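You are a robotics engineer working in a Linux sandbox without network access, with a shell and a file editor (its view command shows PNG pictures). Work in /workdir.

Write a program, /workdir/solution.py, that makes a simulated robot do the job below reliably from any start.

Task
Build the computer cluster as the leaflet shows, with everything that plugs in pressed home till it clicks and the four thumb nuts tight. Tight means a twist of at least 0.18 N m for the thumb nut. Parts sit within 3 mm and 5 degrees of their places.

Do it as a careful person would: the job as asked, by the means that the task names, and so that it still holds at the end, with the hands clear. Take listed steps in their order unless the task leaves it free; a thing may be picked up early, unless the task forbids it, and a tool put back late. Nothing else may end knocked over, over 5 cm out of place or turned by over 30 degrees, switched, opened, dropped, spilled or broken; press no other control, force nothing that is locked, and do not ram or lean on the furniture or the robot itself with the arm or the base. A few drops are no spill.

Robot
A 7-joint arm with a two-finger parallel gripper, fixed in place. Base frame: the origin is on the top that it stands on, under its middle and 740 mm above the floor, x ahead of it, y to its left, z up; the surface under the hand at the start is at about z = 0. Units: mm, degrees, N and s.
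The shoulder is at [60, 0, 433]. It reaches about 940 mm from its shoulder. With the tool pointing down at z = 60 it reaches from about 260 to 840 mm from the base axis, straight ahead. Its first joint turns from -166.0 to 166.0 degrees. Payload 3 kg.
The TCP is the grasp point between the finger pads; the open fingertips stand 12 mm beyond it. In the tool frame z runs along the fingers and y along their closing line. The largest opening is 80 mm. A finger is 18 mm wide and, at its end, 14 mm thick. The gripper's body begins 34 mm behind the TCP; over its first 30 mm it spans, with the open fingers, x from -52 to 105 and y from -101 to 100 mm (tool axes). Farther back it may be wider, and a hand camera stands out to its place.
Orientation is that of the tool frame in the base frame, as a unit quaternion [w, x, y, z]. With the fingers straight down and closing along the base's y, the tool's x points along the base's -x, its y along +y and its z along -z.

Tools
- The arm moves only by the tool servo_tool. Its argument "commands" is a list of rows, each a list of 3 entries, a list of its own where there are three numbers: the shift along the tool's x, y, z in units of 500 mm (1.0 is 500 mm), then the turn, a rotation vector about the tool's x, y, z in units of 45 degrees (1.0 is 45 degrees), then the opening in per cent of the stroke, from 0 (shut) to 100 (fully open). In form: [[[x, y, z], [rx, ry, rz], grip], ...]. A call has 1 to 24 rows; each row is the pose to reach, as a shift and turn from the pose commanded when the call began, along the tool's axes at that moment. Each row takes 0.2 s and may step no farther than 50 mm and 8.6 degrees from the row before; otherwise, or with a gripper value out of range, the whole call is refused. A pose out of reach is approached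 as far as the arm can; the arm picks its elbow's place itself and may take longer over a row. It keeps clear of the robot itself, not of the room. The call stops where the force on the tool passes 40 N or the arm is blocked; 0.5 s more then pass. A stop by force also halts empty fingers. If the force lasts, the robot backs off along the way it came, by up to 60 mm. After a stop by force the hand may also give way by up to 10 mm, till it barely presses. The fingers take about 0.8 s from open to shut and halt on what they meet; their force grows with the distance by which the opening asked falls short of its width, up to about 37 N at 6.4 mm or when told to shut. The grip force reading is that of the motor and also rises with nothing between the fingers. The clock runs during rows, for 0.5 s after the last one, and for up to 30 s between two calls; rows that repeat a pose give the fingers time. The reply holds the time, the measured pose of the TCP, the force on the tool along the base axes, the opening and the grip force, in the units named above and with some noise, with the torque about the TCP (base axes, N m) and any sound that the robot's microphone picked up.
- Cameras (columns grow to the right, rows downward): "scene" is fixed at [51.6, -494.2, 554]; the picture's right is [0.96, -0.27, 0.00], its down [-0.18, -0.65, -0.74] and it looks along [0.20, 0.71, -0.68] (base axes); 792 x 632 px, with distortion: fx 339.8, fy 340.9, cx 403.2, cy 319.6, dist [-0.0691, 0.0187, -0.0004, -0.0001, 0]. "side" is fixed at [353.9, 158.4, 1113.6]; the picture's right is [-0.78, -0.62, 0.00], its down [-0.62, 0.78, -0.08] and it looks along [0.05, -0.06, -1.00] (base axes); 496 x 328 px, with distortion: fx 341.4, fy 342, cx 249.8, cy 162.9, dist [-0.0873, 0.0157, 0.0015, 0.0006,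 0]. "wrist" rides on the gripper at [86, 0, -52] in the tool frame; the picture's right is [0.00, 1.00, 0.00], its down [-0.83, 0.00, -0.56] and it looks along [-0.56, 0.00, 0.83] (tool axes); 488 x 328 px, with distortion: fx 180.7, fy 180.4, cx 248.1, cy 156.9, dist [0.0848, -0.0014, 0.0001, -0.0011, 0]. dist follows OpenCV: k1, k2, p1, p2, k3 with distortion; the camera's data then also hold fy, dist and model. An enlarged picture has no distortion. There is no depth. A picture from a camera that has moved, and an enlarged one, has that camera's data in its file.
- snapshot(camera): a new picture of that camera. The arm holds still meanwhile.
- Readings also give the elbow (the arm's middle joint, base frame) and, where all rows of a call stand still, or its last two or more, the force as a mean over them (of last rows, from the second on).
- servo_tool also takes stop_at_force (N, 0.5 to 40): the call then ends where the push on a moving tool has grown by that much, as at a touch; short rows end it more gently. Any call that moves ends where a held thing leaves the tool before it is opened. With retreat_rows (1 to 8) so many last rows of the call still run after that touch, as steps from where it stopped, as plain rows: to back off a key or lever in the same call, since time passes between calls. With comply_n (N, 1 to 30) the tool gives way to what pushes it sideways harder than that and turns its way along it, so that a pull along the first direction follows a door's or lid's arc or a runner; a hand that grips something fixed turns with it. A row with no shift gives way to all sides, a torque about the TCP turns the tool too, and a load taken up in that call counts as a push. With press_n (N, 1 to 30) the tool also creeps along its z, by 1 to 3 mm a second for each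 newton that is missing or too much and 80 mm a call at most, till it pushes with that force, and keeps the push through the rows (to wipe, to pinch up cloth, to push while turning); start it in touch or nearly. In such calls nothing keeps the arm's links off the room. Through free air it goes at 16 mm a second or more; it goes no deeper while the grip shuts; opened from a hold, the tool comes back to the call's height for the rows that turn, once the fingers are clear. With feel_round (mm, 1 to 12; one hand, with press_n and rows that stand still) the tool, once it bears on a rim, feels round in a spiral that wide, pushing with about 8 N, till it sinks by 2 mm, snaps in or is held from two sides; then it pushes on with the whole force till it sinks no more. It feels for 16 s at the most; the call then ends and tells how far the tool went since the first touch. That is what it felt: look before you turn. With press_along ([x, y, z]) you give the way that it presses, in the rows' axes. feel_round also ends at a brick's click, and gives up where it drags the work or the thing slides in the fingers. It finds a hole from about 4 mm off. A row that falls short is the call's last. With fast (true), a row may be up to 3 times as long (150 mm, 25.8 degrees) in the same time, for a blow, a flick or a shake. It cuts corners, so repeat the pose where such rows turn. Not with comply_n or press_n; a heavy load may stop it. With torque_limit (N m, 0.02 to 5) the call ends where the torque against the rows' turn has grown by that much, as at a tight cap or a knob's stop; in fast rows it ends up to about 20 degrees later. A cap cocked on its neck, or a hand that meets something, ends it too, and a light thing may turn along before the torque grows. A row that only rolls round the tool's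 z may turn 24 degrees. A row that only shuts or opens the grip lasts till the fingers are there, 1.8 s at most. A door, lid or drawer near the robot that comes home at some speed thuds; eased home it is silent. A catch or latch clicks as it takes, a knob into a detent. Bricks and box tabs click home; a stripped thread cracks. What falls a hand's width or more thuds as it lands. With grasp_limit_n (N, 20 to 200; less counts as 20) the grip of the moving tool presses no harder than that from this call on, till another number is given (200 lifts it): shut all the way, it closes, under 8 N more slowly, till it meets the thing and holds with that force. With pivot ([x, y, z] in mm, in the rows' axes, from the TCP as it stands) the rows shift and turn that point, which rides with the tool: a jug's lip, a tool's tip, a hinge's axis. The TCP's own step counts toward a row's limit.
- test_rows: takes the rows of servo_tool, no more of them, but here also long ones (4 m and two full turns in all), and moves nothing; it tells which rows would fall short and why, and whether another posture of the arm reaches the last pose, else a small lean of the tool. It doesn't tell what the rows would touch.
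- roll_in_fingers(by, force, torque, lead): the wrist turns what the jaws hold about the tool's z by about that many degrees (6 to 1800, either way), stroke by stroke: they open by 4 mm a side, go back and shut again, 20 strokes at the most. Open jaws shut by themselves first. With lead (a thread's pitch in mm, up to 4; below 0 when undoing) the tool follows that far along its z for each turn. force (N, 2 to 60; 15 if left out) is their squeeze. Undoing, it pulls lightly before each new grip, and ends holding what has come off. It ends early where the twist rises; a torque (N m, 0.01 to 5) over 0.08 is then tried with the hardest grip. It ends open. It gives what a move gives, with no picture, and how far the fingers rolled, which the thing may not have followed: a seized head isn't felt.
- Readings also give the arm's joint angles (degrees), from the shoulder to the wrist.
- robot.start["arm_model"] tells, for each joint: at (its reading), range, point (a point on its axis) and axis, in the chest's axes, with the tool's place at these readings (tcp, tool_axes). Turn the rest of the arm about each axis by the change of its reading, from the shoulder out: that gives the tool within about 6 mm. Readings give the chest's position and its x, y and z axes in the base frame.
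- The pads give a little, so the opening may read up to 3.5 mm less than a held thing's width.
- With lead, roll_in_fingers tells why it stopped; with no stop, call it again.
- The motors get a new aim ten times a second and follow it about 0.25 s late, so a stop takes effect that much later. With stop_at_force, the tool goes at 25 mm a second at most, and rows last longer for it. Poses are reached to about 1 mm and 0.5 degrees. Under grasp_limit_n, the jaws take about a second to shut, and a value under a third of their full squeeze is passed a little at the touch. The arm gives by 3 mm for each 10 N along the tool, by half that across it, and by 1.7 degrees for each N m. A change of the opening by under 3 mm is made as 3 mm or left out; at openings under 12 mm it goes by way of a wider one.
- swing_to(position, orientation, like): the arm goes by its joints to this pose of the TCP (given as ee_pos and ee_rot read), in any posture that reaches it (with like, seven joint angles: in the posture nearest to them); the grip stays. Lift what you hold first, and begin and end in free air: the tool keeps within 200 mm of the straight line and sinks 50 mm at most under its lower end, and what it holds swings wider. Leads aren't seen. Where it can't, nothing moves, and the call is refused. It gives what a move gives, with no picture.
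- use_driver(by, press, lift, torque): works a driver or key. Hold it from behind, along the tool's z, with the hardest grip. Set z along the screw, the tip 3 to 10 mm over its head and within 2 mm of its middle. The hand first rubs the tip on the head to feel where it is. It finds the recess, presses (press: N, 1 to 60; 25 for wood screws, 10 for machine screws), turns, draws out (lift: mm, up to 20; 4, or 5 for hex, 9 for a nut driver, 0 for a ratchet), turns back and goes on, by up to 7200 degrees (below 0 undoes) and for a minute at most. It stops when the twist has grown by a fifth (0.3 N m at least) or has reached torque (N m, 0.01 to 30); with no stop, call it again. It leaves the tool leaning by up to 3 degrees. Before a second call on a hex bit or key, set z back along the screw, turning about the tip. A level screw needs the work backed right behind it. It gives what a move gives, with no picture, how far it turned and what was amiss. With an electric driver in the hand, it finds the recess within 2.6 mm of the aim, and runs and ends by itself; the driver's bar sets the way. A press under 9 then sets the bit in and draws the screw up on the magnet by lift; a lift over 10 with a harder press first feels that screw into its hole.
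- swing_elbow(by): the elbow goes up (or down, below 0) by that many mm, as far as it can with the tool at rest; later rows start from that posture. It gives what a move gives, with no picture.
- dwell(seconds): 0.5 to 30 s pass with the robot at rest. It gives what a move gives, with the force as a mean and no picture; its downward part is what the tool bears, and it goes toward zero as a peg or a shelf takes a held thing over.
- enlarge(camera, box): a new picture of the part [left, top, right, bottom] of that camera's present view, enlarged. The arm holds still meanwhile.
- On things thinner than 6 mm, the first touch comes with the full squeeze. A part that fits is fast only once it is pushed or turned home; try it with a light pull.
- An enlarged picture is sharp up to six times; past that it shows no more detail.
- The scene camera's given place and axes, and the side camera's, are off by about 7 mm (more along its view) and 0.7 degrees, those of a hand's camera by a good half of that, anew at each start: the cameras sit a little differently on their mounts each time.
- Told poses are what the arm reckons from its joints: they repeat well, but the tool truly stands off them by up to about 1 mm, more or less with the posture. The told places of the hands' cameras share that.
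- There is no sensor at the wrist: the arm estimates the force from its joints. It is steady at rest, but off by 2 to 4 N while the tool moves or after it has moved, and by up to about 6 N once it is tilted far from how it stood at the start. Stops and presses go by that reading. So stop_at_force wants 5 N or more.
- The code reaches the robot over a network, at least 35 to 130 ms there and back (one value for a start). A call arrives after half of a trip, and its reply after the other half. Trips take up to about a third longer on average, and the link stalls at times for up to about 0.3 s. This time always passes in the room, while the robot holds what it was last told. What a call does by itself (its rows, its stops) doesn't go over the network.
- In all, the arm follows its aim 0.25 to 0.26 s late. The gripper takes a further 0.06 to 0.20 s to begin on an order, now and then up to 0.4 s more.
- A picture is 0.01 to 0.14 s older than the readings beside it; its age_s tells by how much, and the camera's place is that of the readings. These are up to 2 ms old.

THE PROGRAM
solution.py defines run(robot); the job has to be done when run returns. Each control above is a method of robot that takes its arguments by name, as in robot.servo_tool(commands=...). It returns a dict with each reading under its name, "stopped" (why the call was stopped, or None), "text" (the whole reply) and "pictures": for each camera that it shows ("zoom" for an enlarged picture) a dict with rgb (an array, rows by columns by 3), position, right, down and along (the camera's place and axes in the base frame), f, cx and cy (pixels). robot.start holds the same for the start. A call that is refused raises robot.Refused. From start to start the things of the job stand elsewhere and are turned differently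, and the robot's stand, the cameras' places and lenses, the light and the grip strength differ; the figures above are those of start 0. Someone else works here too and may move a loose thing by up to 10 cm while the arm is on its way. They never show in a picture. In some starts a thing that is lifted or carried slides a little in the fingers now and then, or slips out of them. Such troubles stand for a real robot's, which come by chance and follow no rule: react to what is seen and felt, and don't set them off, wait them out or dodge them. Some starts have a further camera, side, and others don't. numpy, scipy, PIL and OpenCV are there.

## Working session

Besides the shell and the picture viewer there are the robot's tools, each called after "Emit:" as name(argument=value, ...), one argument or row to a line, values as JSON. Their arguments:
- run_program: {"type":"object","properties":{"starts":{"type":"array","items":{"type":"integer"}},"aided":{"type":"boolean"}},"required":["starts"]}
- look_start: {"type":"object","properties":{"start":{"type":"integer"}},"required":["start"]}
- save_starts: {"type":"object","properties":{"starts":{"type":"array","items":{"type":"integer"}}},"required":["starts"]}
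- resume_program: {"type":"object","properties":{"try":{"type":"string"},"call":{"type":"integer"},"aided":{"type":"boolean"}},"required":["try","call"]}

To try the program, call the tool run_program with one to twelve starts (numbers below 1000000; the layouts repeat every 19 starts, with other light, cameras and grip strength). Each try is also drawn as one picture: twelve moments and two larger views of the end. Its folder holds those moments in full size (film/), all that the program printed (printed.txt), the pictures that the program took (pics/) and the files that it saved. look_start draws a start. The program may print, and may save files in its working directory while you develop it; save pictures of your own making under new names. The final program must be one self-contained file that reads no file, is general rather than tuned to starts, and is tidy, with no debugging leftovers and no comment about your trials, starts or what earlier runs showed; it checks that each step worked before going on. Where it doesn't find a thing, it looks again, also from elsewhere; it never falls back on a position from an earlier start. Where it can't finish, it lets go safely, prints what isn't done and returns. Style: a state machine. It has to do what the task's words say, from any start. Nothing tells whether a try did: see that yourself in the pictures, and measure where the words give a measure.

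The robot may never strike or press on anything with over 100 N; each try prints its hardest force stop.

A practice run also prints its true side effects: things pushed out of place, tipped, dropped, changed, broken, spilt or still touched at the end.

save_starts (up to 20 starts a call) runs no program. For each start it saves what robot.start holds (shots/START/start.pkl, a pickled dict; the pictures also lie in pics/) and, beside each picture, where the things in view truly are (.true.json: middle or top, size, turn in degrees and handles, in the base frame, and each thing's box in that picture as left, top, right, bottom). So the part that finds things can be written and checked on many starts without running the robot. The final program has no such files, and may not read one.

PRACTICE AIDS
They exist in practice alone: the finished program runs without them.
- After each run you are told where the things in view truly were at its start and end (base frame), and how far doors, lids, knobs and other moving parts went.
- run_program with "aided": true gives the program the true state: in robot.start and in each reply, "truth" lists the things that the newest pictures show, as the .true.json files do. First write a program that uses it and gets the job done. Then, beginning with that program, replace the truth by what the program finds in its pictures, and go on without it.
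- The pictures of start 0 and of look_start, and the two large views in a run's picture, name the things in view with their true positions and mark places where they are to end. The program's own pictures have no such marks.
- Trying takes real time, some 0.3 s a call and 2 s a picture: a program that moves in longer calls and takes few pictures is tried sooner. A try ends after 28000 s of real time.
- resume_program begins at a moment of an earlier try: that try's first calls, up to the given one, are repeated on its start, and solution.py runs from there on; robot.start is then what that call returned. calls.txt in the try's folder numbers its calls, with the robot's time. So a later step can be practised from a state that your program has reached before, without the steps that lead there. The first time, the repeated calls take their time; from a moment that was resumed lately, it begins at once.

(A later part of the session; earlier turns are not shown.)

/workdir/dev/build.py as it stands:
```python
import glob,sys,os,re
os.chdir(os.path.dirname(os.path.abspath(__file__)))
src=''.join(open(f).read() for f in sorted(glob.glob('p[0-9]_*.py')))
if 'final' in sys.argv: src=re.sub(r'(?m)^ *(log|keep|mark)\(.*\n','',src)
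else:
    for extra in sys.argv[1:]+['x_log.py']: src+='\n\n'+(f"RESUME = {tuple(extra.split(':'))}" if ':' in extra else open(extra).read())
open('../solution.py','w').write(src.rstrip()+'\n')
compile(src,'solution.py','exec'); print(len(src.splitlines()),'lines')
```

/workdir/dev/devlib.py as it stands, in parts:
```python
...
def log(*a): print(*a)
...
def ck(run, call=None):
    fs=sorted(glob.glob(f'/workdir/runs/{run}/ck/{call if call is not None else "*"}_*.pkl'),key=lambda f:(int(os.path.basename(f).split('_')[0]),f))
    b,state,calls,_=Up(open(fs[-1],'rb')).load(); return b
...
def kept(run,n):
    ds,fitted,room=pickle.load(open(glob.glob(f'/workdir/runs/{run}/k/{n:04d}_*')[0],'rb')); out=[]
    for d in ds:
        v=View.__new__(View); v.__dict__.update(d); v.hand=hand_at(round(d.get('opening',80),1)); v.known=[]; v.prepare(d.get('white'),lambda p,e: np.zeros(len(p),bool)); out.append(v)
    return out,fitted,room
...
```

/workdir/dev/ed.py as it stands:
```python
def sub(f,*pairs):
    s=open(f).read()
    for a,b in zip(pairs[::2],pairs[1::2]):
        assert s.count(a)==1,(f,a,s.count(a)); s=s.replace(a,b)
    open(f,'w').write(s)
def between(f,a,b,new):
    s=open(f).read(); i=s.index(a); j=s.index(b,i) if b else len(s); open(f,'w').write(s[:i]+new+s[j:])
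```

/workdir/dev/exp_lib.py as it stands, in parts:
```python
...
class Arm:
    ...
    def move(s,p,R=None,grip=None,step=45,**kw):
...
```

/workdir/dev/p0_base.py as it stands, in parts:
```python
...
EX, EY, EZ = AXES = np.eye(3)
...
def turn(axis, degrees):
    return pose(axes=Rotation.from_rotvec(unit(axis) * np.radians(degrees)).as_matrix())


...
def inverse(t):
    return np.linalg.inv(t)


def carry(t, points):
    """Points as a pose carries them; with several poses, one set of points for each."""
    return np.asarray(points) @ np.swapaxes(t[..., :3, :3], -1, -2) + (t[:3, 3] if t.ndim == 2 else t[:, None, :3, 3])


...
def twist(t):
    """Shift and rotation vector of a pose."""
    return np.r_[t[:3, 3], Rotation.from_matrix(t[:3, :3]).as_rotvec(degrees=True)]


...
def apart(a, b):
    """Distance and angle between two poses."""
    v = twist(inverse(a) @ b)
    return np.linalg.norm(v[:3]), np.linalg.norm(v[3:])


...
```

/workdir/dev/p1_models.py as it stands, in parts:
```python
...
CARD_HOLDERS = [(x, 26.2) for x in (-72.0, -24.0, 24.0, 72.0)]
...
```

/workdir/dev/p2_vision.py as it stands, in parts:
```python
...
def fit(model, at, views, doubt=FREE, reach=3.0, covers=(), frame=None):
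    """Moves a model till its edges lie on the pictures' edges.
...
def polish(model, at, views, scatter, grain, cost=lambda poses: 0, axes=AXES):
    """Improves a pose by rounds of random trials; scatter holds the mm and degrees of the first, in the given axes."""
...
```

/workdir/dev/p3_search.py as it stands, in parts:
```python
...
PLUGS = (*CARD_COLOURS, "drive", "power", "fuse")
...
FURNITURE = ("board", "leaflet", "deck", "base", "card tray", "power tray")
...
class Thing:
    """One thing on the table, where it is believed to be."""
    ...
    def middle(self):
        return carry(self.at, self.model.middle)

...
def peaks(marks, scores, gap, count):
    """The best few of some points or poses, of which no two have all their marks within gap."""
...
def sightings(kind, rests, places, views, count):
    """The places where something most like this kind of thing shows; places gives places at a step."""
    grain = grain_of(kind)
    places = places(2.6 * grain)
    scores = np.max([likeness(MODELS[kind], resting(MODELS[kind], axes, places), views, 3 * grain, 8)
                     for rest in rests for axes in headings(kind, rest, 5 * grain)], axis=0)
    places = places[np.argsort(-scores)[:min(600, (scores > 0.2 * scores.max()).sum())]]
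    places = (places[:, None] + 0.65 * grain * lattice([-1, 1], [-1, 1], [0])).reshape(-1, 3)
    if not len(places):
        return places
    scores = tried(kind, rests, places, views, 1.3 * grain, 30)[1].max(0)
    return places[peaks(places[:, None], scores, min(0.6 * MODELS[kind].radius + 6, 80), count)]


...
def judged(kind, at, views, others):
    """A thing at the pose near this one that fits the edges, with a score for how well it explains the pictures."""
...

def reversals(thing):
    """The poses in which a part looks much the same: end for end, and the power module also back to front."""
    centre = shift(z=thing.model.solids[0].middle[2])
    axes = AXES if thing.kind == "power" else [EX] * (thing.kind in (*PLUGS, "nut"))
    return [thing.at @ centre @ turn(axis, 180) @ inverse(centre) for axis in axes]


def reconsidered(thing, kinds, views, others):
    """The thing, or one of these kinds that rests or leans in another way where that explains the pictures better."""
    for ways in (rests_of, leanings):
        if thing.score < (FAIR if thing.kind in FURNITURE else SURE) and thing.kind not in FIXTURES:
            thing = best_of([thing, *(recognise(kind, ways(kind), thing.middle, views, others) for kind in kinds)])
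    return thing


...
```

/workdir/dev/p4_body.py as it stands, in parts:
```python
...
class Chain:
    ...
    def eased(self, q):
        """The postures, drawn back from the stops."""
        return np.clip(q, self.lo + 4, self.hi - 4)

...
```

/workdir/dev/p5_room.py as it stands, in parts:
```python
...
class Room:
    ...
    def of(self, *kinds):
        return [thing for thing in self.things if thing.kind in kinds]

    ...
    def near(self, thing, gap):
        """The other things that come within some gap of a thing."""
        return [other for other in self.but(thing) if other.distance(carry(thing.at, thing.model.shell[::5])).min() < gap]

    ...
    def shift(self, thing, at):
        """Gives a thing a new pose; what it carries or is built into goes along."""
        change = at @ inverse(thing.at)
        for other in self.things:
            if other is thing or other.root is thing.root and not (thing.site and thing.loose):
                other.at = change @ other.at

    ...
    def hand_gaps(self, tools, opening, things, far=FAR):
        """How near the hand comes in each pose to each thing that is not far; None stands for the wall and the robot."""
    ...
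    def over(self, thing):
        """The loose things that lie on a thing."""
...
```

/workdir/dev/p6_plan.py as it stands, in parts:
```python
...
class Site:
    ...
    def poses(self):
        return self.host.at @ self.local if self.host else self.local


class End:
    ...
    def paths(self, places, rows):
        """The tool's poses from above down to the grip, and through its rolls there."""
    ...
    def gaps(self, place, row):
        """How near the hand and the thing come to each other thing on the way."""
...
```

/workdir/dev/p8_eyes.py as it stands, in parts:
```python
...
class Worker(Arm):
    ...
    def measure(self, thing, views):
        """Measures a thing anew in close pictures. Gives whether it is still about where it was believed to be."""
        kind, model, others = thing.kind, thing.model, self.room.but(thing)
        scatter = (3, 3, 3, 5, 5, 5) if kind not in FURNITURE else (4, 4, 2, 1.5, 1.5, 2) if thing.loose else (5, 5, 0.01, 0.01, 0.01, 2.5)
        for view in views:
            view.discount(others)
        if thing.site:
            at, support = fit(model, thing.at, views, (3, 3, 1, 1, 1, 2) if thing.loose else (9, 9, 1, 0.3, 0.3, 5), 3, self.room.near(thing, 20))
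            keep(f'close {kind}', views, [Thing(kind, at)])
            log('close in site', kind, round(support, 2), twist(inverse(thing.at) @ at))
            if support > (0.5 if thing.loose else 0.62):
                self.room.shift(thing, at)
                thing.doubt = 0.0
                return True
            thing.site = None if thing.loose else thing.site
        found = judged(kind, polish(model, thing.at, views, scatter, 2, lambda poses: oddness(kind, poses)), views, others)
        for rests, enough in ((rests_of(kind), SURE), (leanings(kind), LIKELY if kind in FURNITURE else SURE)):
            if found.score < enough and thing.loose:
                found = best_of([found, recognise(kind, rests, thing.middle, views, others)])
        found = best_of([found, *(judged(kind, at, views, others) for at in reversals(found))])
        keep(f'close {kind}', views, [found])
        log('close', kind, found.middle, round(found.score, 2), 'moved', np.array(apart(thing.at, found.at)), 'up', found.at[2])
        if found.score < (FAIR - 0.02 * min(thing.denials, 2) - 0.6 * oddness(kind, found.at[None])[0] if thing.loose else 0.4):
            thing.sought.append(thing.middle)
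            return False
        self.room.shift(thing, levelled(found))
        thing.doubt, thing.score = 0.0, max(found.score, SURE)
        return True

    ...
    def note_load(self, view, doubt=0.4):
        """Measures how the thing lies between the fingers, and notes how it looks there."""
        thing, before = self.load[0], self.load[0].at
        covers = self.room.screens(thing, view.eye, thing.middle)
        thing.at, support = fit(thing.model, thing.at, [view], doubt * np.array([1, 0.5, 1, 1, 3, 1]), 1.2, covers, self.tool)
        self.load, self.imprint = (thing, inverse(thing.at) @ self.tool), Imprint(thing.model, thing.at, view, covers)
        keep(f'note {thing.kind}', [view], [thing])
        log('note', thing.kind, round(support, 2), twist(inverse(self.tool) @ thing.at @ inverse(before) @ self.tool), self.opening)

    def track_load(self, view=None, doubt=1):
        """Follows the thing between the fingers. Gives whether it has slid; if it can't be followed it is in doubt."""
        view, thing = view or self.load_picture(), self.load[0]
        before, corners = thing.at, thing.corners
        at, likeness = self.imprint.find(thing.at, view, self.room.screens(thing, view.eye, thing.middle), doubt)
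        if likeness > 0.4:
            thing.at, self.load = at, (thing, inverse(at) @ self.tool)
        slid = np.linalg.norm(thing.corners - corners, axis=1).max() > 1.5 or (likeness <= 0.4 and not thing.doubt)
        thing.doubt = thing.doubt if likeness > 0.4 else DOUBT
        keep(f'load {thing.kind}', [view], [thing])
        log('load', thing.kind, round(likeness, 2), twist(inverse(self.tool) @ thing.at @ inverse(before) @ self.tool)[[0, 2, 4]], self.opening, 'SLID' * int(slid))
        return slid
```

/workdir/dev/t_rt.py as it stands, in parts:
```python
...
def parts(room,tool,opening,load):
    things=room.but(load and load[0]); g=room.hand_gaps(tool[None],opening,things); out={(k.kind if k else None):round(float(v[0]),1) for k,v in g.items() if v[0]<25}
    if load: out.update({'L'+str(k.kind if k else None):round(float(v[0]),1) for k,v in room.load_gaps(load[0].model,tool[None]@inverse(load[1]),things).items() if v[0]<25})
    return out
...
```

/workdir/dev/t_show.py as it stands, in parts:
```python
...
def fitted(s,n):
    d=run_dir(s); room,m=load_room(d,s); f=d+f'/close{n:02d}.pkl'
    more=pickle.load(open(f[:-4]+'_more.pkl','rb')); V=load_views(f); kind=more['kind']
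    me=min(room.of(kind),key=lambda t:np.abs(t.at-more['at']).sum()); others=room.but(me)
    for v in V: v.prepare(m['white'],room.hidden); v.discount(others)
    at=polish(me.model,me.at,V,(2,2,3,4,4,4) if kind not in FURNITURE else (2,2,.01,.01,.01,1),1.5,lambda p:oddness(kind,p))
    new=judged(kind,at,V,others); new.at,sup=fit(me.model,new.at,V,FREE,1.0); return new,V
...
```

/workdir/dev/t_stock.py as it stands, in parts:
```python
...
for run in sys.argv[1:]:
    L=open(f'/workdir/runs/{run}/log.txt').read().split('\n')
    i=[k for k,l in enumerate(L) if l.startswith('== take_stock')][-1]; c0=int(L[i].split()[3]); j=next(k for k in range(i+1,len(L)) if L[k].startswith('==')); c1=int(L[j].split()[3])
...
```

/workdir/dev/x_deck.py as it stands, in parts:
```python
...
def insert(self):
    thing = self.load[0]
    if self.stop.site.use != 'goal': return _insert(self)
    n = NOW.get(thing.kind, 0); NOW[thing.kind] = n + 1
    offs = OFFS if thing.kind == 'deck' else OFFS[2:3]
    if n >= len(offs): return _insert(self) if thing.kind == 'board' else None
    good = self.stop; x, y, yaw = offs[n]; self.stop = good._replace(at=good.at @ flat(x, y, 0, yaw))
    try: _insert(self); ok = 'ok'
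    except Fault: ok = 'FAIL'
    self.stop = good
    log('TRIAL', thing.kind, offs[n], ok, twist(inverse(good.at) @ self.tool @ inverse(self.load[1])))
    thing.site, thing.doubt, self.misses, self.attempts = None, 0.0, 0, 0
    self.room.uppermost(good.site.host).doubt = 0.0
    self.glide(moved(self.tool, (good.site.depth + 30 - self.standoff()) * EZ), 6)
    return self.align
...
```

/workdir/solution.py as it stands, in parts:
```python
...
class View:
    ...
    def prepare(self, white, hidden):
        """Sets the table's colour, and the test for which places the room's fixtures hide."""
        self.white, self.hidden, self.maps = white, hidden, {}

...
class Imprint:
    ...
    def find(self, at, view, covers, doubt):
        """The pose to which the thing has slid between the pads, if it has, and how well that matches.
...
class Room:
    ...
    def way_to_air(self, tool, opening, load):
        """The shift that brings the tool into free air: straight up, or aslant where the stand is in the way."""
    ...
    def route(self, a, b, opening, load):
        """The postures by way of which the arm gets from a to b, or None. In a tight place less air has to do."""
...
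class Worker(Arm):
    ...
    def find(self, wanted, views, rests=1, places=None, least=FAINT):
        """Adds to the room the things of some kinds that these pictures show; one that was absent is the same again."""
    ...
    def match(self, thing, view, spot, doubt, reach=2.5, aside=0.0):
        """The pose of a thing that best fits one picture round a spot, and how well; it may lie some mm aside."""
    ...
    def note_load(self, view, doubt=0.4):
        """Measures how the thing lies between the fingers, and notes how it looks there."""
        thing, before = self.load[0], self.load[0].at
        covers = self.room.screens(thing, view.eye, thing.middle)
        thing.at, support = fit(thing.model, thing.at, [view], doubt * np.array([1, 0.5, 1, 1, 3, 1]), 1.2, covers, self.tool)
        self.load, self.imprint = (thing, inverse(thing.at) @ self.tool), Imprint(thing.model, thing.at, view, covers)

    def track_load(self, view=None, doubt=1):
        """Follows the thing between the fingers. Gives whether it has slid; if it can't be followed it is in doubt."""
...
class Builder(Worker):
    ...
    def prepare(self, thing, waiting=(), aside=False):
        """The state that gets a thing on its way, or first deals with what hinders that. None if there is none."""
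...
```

```bash
cd /workdir/dev; for s in 78 83 85 86 87 88 91 92 94; do echo "$s: $(grep -h '^FAULT' ../runs/029_start$s/log.txt | sed 's/FAULT the //' | tr '\n' ';')"; done; cat p7_arm.py; sed -n 1,22p p0_base.py
```

```text
78: drive is not where it was;
83: drive is not in the fingers;drive is not in the fingers;drive is not in the fingers;drive is not where it was;drive did not go in;drive did not go in;drive is not in the fingers;fuse is not in the fingers;
85: purple is not where it was;drive is not in the fingers;fuse is not in the fingers;
86: blue is not where it was;spacer did not go in;spacer did not go in;
87: fingers did not close on the fuse;drive did not go in;
88: board is not where it was;purple is not in the fingers;drive is not in the fingers;drive did not go in;drive did not go in;arm did not get through;arm did not get through;deck is not in the fingers;nut is not in the fingers;
91: power is not in the fingers;power is not in the fingers;power is not in the fingers;power did not go in;power did not go in;power is not in the fingers;spacer did not go in;spacer did not go in;nut is not in the fingers;
92: board is not in the fingers;nut is not in the fingers;
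94: drive is not in the fingers;spacer did not go in;spacer is not in the fingers;nut is not in the fingers;
# ----------------------------------------------------------------------------- the robot's controls

class Fault(Exception):
    """A step did not work."""


class Arm:
    """Sends the robot its orders and keeps its last readings."""

    def __init__(self, robot):
        self.robot, self.chain, self.grip = robot, Chain(robot.start), 100.0
        self.read(robot.start)
        self.lens = robot.start["pictures"]["wrist"]
        self.mount = np.eye(4)
        self.seat = inverse(self.tool) @ camera_of(self.lens)
        self.still = True

    def read(self, reply):
        w, x, y, z = reply["ee_rot"]
        self.tool = pose(reply["ee_pos"], Rotation.from_quat([x, y, z, w]).as_matrix())
        self.q, self.opening = np.array(reply["joint angles"]), reply["grip_width"]
        self.reply, self.still = reply, False
        return reply

    def rows(self, twists, **how):
        commands = [[(v[:3] / 500).tolist(), (v[3:] / 45).tolist(), self.grip] for v in np.array(twists, float)]
        return self.read(self.robot.servo_tool(commands=commands, **how))

    def step(self, way, pace=40.0, rest=0, **how):
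        """Moves straight by a twist in the tool's frame, pace mm to a row, and rests for some rows."""
        count = np.ceil(max(np.linalg.norm(way[:3]) / pace, np.linalg.norm(way[3:]) / min(8, pace / 2), 1))
        count = int(min(count, 24 - rest))
        return self.rows([way * min(k / count, 1) for k in range(1, count + rest + 1)], **how)

    def glide(self, goal, pace=40.0, rest=0, **how):
        return self.step(twist(inverse(self.tool) @ goal), pace, rest, **how)

    def settle(self, goal, **how):
        """Moves to a pose, and corrects what the servo leaves of the way."""
        for _ in range(3):
            if np.all(np.array(apart(self.tool, goal)) < (0.15, 0.12)) or self.glide(goal, 20, 1, **how)["stopped"]:
                break

    def roll(self, degrees, **how):
        """Turns the hand about its own axis. Gives how far it turned."""
        before = self.tool
        self.step(np.r_[np.zeros(5), degrees], **how)
        return heading((inverse(before) @ self.tool)[:, 0])

    def wait(self, rows=1, **how):
        return self.rows(np.zeros((rows, 6)), **how)

    def downward(self):
        """Straight down, in the tool's axes."""
        return (-self.tool[2, :3]).tolist()

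    def press(self, force, rows, **how):
        return self.wait(rows, press_n=force, press_along=self.downward(), **how)

    def set_jaws(self, opening, **how):
        self.grip = float(np.clip(100 * opening / STROKE, 0, 100))
        self.wait(2, **how)

    def swing(self, goal, q, splits=3):
        """Goes by the joints to a pose in a posture; a swing that is refused is tried in halves. Gives whether it went."""
        x, y, z, w = Rotation.from_matrix(goal[:3, :3]).as_quat()
        try:
            self.read(self.robot.swing_to(position=goal[:3, 3].tolist(), orientation=[w, x, y, z], like=q.tolist()))
        except self.robot.Refused:
            middle = (self.q + q) / 2
            return splits > 0 and self.swing(self.chain.tool(middle), middle, splits - 1) and self.swing(goal, q, splits - 1)
        return not self.reply["stopped"] and apart(self.tool, goal)[0] < 10

    def pixel(self, points, tool):
        """Where points show in the camera's plain picture."""
        c = carry(inverse(tool @ self.seat @ self.mount), points)
        ray = c[..., :2] / np.maximum(c[..., 2:], 1)
        bulge = 1 + self.lens["dist"][0] * (ray * ray).sum(-1, keepdims=True)
        return ray * bulge * self.lens["f"] + [self.lens["cx"], self.lens["cy"]]

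    def picture(self, pixel, zoom):
        """An enlarged picture round a pixel of the plain one."""
        if not self.still:
            self.wait()
        size = np.array(self.lens["rgb"].shape[1::-1])
        half = size / np.clip(zoom, 1.05, 6) / 2
        middle = np.clip(pixel, half, size - half)
        box = np.r_[middle - half, middle + half].round().astype(int).tolist()
        reply = self.robot.enlarge(camera="wrist", box=box)
        self.still = True
        return View(reply["pictures"]["zoom"], self.tool, self.opening, self.seat, self.mount)

    def picture_of(self, points):
        """The closest picture that holds all these points."""
        pixels, size = self.pixel(points, self.tool), self.lens["rgb"].shape[1::-1]
        lo, hi = np.clip(pixels.min(0), 0, size), np.clip(pixels.max(0), 0, size)
        return self.picture((lo + hi) / 2, (size / (hi - lo + 6)).min())


"""Builds the computer cluster of the leaflet with one arm and its wrist camera.

Every thing on the table has a model made of boxes and cylinders. The models are fitted to the
wrist camera's pictures, and grips and paths are planned among them. Plug-in parts that lie flat
are first stood up in their tray's holder and then taken again from above.
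Units are mm, degrees and N; a pose is a 4 x 4 matrix.
"""
import itertools
from collections import Counter, namedtuple
from copy import copy
from functools import cached_property, lru_cache

import cv2
import numpy as np
from scipy.optimize import least_squares
from scipy.sparse.csgraph import dijkstra
from scipy.spatial import ConvexHull
from scipy.spatial.transform import Rotation

cv2.setNumThreads(1)
EX, EY, EZ = AXES = np.eye(3)
```

```bash
cd /workdir/dev; grep -n "LEVEL" p*.py | cut -c1-160; grep -n "_HOLDERS\? =" p1_models.py; sed -n '/^def card_tray_model/,/^$/p' p1_models.py; for n in 578 688 1230 1286 1701 1913 1954 1958 2210; do sed -n ${n}p ../solution.py; done; grep -n "close card tray" ../runs/029_start91/log.txt | head -3 | cut -c1-120
```

```text
p2_vision.py:204:LEVEL = (30, 30, 0.02, 0.01, 0.01, 30)
182:CARD_HOLDERS = [(x, 26.2) for x in (-72.0, -24.0, 24.0, 72.0)]
183:DRIVE_HOLDERS = [(x, -38.0) for x, _ in CARD_HOLDERS]
184:POWER_HOLDER, FUSE_HOLDER = (94.0, 24.0), (94.0, -30.0)
def card_tray_model():
    solids = [Solid((-98.3, 98.3), (-61, 61), (1.5, 3.5), "dark", corner=6)]
    for card, drive in zip(CARD_HOLDERS, DRIVE_HOLDERS):
        solids += slotted(*card, (30, 62), (3.1, 46.8), (3.5, HOLDER_TOP), "dark")
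        solids += slotted(*drive, (20, 36), (4.2, 21.7), (3.5, HOLDER_TOP), "dark")
    return Model(solids, 8)

    reach how many mm the edges are looked for; covers are things that may hide some. Gives the pose and the share of the edges that were met.
            found = np.concatenate([self.edges(carry(some, points), view, level).reshape(len(some), -1) for some in np.array_split(poses, count)])
        if any(thing and gap.min() < min(gap[0] - 1, 8) for thing, gap in self.hand_gaps(poses(EZ), opening, self.of("stand")).items()):
            stops = np.vstack([stops, self.chain.eased(np.repeat([a, b], 2 * scatter, 0) + random.normal(0, scatter, (4 * scatter, 7)))])
        best = peaks(carry(paths[:, 2], [(0, 100, -60), (100, 0, -60)]), scores - (trials[:, 4:] ** 2).sum(1) / 8, 30 / (1 + stage), 50)
                at = polish(model, board.at, [view], (reach / 2,) * 3 + (0.01, 0.01, reach / 5), 0.4 * reach) if reach > 5 else board.at
        scatter = (3, 3, 3, 5, 5, 5) if kind not in FURNITURE else (4, 4, 2, 1.5, 1.5, 2) if thing.loose else (5, 5, 0.01, 0.01, 0.01, 2.5)
            at, support = fit(model, thing.at, views, (3, 3, 1, 1, 1, 2) if thing.loose else (9, 9, 1, 0.3, 0.3, 5), 3, self.room.near(thing, 20))
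            parts.sort(key=lambda part: (len(part.failed) // 2, not part.site, len(room.over(part)), -part.moves, part.doubt, -part.score))
155:[27] close card tray [656.39 156.53   7.31] 0.79 moved [0.72 0.09] up [-0.    0.    1.   -0.44]
```

```bash
cd /workdir/dev; cat > /tmp/e1.py <<'E'
from ed import *
sub('p2_vision.py','LEVEL = (30, 30, 0.02, 0.01, 0.01, 30)\n','',
'''    reach how many mm the edges are looked for; covers are things that may hide some. Gives the pose and the share of the edges that were met.
''','''    reach how many mm the edges are looked for; covers are things that may hide some.
    Gives the pose and the share of the edges that were met.
''',
'''.reshape(len(some), -1) for some in np.array_split(poses, count)])''','''.reshape(len(some), -1)
                                    for some in np.array_split(poses, count)])''')
between('p3_search.py','def reversals','def reconsidered','''def likenesses(thing):
    """The poses in which a thing looks much the same: turned over, or for the card tray one holder further on."""
    if thing.kind == "card tray":
        return [thing.at @ shift(x=side * (CARD_HOLDERS[1][0] - CARD_HOLDERS[0][0])) for side in (-1, 1)]
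    centre = shift(z=thing.model.solids[0].middle[2])
    axes = AXES if thing.kind == "power" else [EX] * (thing.kind in (*PLUGS, "nut"))
    return [thing.at @ centre @ turn(axis, 180) @ inverse(centre) for axis in axes]


'''.replace('likenesses','doubles'))
sub('p8_eyes.py','for at in reversals(found)','for at in doubles(found)',
'''        scatter = (3, 3, 3, 5, 5, 5) if kind not in FURNITURE else (4, 4, 2, 1.5, 1.5, 2) if thing.loose else (5, 5, 0.01, 0.01, 0.01, 2.5)
''','',
'''            at, support = fit(model, thing.at, views, (3, 3, 1, 1, 1, 2) if thing.loose else (9, 9, 1, 0.3, 0.3, 5), 3, self.room.near(thing, 20))
''','''            doubt = (3, 3, 1, 1, 1, 2) if thing.loose else (9, 9, 1, 0.3, 0.3, 5)
            at, support = fit(model, thing.at, views, doubt, 3, self.room.near(thing, 20))
''',
'''        found = judged(kind, polish(model, thing.at''','''        scatter = (3, 3, 3, 5, 5, 5)
        if kind in FURNITURE:
            scatter = (4, 4, 2, 1.5, 1.5, 2) if thing.loose else (5, 5, 0.01, 0.01, 0.01, 2.5)
        found = judged(kind, polish(model, thing.at''',
'''                at = polish(model, board.at, [view], (reach / 2,) * 3 + (0.01, 0.01, reach / 5), 0.4 * reach) if reach > 5 else board.at
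''','''                at = polish(model, board.at, [view], (5, 5, 5, 0.01, 0.01, 2), 4.0) if reach > 5 else board.at
''',
'''        thing, before = self.load[0], self.load[0].at
''','''        thing = self.load[0]
''',
'''        thing.at, support = fit(thing.model, thing.at, [view], doubt * np.array([1, 0.5, 1, 1, 3, 1]), 1.2, covers, self.tool)
''','''        thing.at = fit(thing.model, thing.at, [view], doubt * np.array([1, 0.5, 1, 1, 3, 1]), 1.2, covers, self.tool)[0]
''',
'''        log('note', thing.kind, round(support, 2), twist(inverse(self.tool) @ thing.at @ inverse(before) @ self.tool), self.opening)
''','''        log('note', thing.kind, self.opening)
''',
'''        before, corners = thing.at, thing.corners
''','''        corners = thing.corners
''',
'''twist(inverse(self.tool) @ thing.at @ inverse(before) @ self.tool)[[0, 2, 4]], self.opening''','''(thing.corners - corners).mean(0), self.opening''')
sub('p9_job.py','''            parts.sort(key=lambda part: (len(part.failed) // 2, not part.site, len(room.over(part)), -part.moves, part.doubt, -part.score))
''','''            parts.sort(key=lambda part: (len(part.failed) // 2, not part.site, len(room.over(part)),
                                         -part.moves, part.doubt, -part.score))
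''')
sub('p6_plan.py','''        best = peaks(carry(paths[:, 2], [(0, 100, -60), (100, 0, -60)]), scores - (trials[:, 4:] ** 2).sum(1) / 8, 30 / (1 + stage), 50)
''','''        marks = carry(paths[:, 2], [(0, 100, -60), (100, 0, -60)])
        best = peaks(marks, scores - (trials[:, 4:] ** 2).sum(1) / 8, 30 / (1 + stage), 50)
''')
sub('p5_room.py','''        if any(thing and gap.min() < min(gap[0] - 1, 8) for thing, gap in self.hand_gaps(poses(EZ), opening, self.of("stand")).items()):
''','''        gaps = self.hand_gaps(poses(EZ), opening, self.of("stand"))
        if any(thing and gap.min() < min(gap[0] - 1, 8) for thing, gap in gaps.items()):
''',
'''            stops = np.vstack([stops, self.chain.eased(np.repeat([a, b], 2 * scatter, 0) + random.normal(0, scatter, (4 * scatter, 7)))])
''','''            trials = np.repeat([a, b], 2 * scatter, 0) + random.normal(0, scatter, (4 * scatter, 7))
            stops = np.vstack([stops, self.chain.eased(trials)])
''')
E
PYTHONPATH=. python3 /tmp/e1.py; grep -n "reversals" p*.py; grep -n "^def shift" -A2 p0_base.py; grep -n -B14 -A12 'gaps = self.hand_gaps(poses(EZ)' p5_room.py;  grep -n -B12 -A10 'trials = np.repeat' p5_room.py
cat > t_c.py <<'E'
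from devlib import *
for run in ('029_start91','029_start87','029_start78'):
  n=int(os.path.basename(sorted(glob.glob(f'/workdir/runs/{run}/k/*close_card_tray*'))[0])[:4]); b=ck(run); views,fitted,things=kept(run,n)
  b.room.things=[Thing(k,a) for k,a in things]; t=b.room.of('card tray')[0]
  for off in (0,48,-48):
    t.at=fitted[0][1]@shift(x=off); print(off,b.measure(t,views),apart(t.at,fitted[0][1]))
E
python3 t_c.py | grep -v ^close
```

```text
37:def shift(x=0.0, y=0.0, z=0.0):
38-    return pose((x, y, z))
39-
129-            gaps += [*self.load_gaps(model, poses, things).values(), lowest(poses, model.corners)]
130-        return np.min(gaps, axis=0)
131-
132-    def way_to_air(self, tool, opening, load):
133-        """The shift that brings the tool into free air: straight up, or aslant where the stand is in the way."""
134-        def poses(way):
135-            return np.array([moved(tool, far * way) for far in lengths])
136-
137-        def trial(way):
138-            air = self.air(poses(way), opening, load)
139-            end = np.argmax(air > min(air.max() - 4, AIR))
140-            return air[1:end + 1].min(initial=12) + min(air[end], AIR) / 2 - lengths[end] / 50, lengths[end] * way
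141-
142-        lengths, ways = np.arange(0, 150, 15), [EZ]
143:        gaps = self.hand_gaps(poses(EZ), opening, self.of("stand"))
144-        if any(thing and gap.min() < min(gap[0] - 1, 8) for thing, gap in gaps.items()):
145-            ways += [unit(turn(EZ, yaw)[:3, 0] + rise * EZ) for yaw in range(0, 360, 30) for rise in (0.3, 0.8, 1.6)]
146-        return max(map(trial, ways), key=lambda found: found[0])[1]
147-
148-    def way_aloft(self, tool, up, opening, load):
149-        """The shifts by way of which a load is lifted; from under the stand it goes out sideways where there is most air."""
150-        def poses(rise, aside):
151-            shifts = np.vstack([np.linspace(rise, rise + aside, 6), rise + aside + np.outer(np.arange(15, 120, 15), EZ)])
152-            return np.array([moved(tool, by) for by in shifts])
153-
154-        gaps = self.load_gaps(load[0].model, poses(up, 0 * EZ) @ inverse(load[1]), self.of("stand"))
155-        if all(gap.min() > 12 for thing, gap in gaps.items() if thing):
188-
189-    def route(self, a, b, opening, load):
190-        """The postures by way of which the arm gets from a to b, or None. In a tight place less air has to do."""
191-        low, random = self.chain.tool(np.array([a, b]))[:, 2, 3].min(), np.random.default_rng(len(self.refused))
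192-        between = [stop for q in np.linspace(a, b, 5)[1:-1]
193-                   for stop in self.bent(q, [self.midway(self.chain.tool(q), low + rise) for rise in (10, 60, 130)])]
194-        stops = np.array(self.refuges(a) + between + self.refuges(b))
195-        for air, scatter in ((AIR, 8), (14, 16), (12, 25), (8, 0)):
196-            good = stops[self.allowed(stops) & (self.air_at(stops, opening, load) > air)]
197-            way = self.way_through(np.array([a, *good, b]), air, opening, load)
198-            if way:
199-                return [q for leg in zip(way, way[1:]) for q in self.chain.legs(*leg)]
200:            trials = np.repeat([a, b], 2 * scatter, 0) + random.normal(0, scatter, (4 * scatter, 7))
201-            stops = np.vstack([stops, self.chain.eased(trials)])
202-        return None
203-
204-    def way_through(self, stops, air, opening, load):
205-        """The best free way from the first of some postures to the last, or None. A load is kept low."""
206-        @lru_cache(maxsize=None)
207-        def free(i, k):
208-            return self.swing_is_free(stops[i], stops[k], least[[i, k]], air, opening, load)
209-
210-        least = self.air_at(stops, opening, load) - 4
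0 True (np.float64(0.16363449742403055), np.float64(0.03543608714859838))
48 True (np.float64(0.247481998021597), np.float64(0.03602711730471572))
-48 True (np.float64(0.23970528799095162), np.float64(0.035556917461199045))
0 True (np.float64(0.29131866722913924), np.float64(0.043795770454905875))
48 True (np.float64(0.38289898208065415), np.float64(0.04388110690335752))
-48 True (np.float64(0.37706657392257653), np.float64(0.043849487196030414))
0 True (np.float64(0.004783336458519346), np.float64(0.030472334948804542))
48 True (np.float64(0.00511362854348141), np.float64(0.030474853291471028))
-48 True (np.float64(0.012041859856483962), np.float64(0.03047774673388353))
```

```bash
cd /workdir/dev; cat > /tmp/e1.py <<'E'
from ed import *
sub('p3_search.py','(scores > 0.2 * scores.max()).sum()','(scores > 0.2 * scores.max(initial=0)).sum()')
E
PYTHONPATH=. python3 /tmp/e1.py; cat > t_c.py <<'E'
from devlib import *
b=ck('029_start82',225); room=b.room
views,fitted,things=kept('029_start82',3)
print(b.find({'drive':1},views,6,lambda s:np.zeros((0,3))))
for run,state in (('029_start91','choose'),):
    import re
    calls=[int(m[1]) for l in open(f'/workdir/runs/{run}/log.txt') for m in [re.match('== pick call (\\d+)',l)] if m]
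    b=ck(run,calls[3]); r=b.room; print(r.way_to_air(b.tool,40,None), len(r.route(b.q,b.move.stops[0].q,40,None)))
views,fitted,things=kept('029_start91',int(os.path.basename(sorted(glob.glob('/workdir/runs/029_start91/k/*note_drive*'))[0])[:4]))
t=Thing(*fitted[0]); b.tool=views[0].tool; b.load=(t,inverse(t.at)@b.tool); views[0].prepare(b.white,None); b.note_load(views[0]); print(b.track_load(views[0]))
E
python3 t_c.py; python3 build.py final; python3 /tmp/lint.py; mkdir -p bak032; cp p*.py bak032/; cp ../solution.py bak032/solution.py
```

```text
hunt []
[]
[0. 0. 0.] 1
note drive 16.8
load drive 1.0 [0. 0. 0.] 16.8 
False
2508 lines
survey unused {'row'}
unused top []
undefined set()
long []
['return cv2.GaussianBlur(np.log(self.reduced(level) + 40), (0, 0), 0.7 if level == 0 else 0.3)', 'colour = np.exp((weights * np.log(shares + 0.05)).sum(0) / (weights.sum(0) + 1e-3)) - 0.05', 'print(f"Trouble: {fault}.")', 'print("Not done: " + "; ".join(flaws) if flaws else "The cluster is built.")']
```

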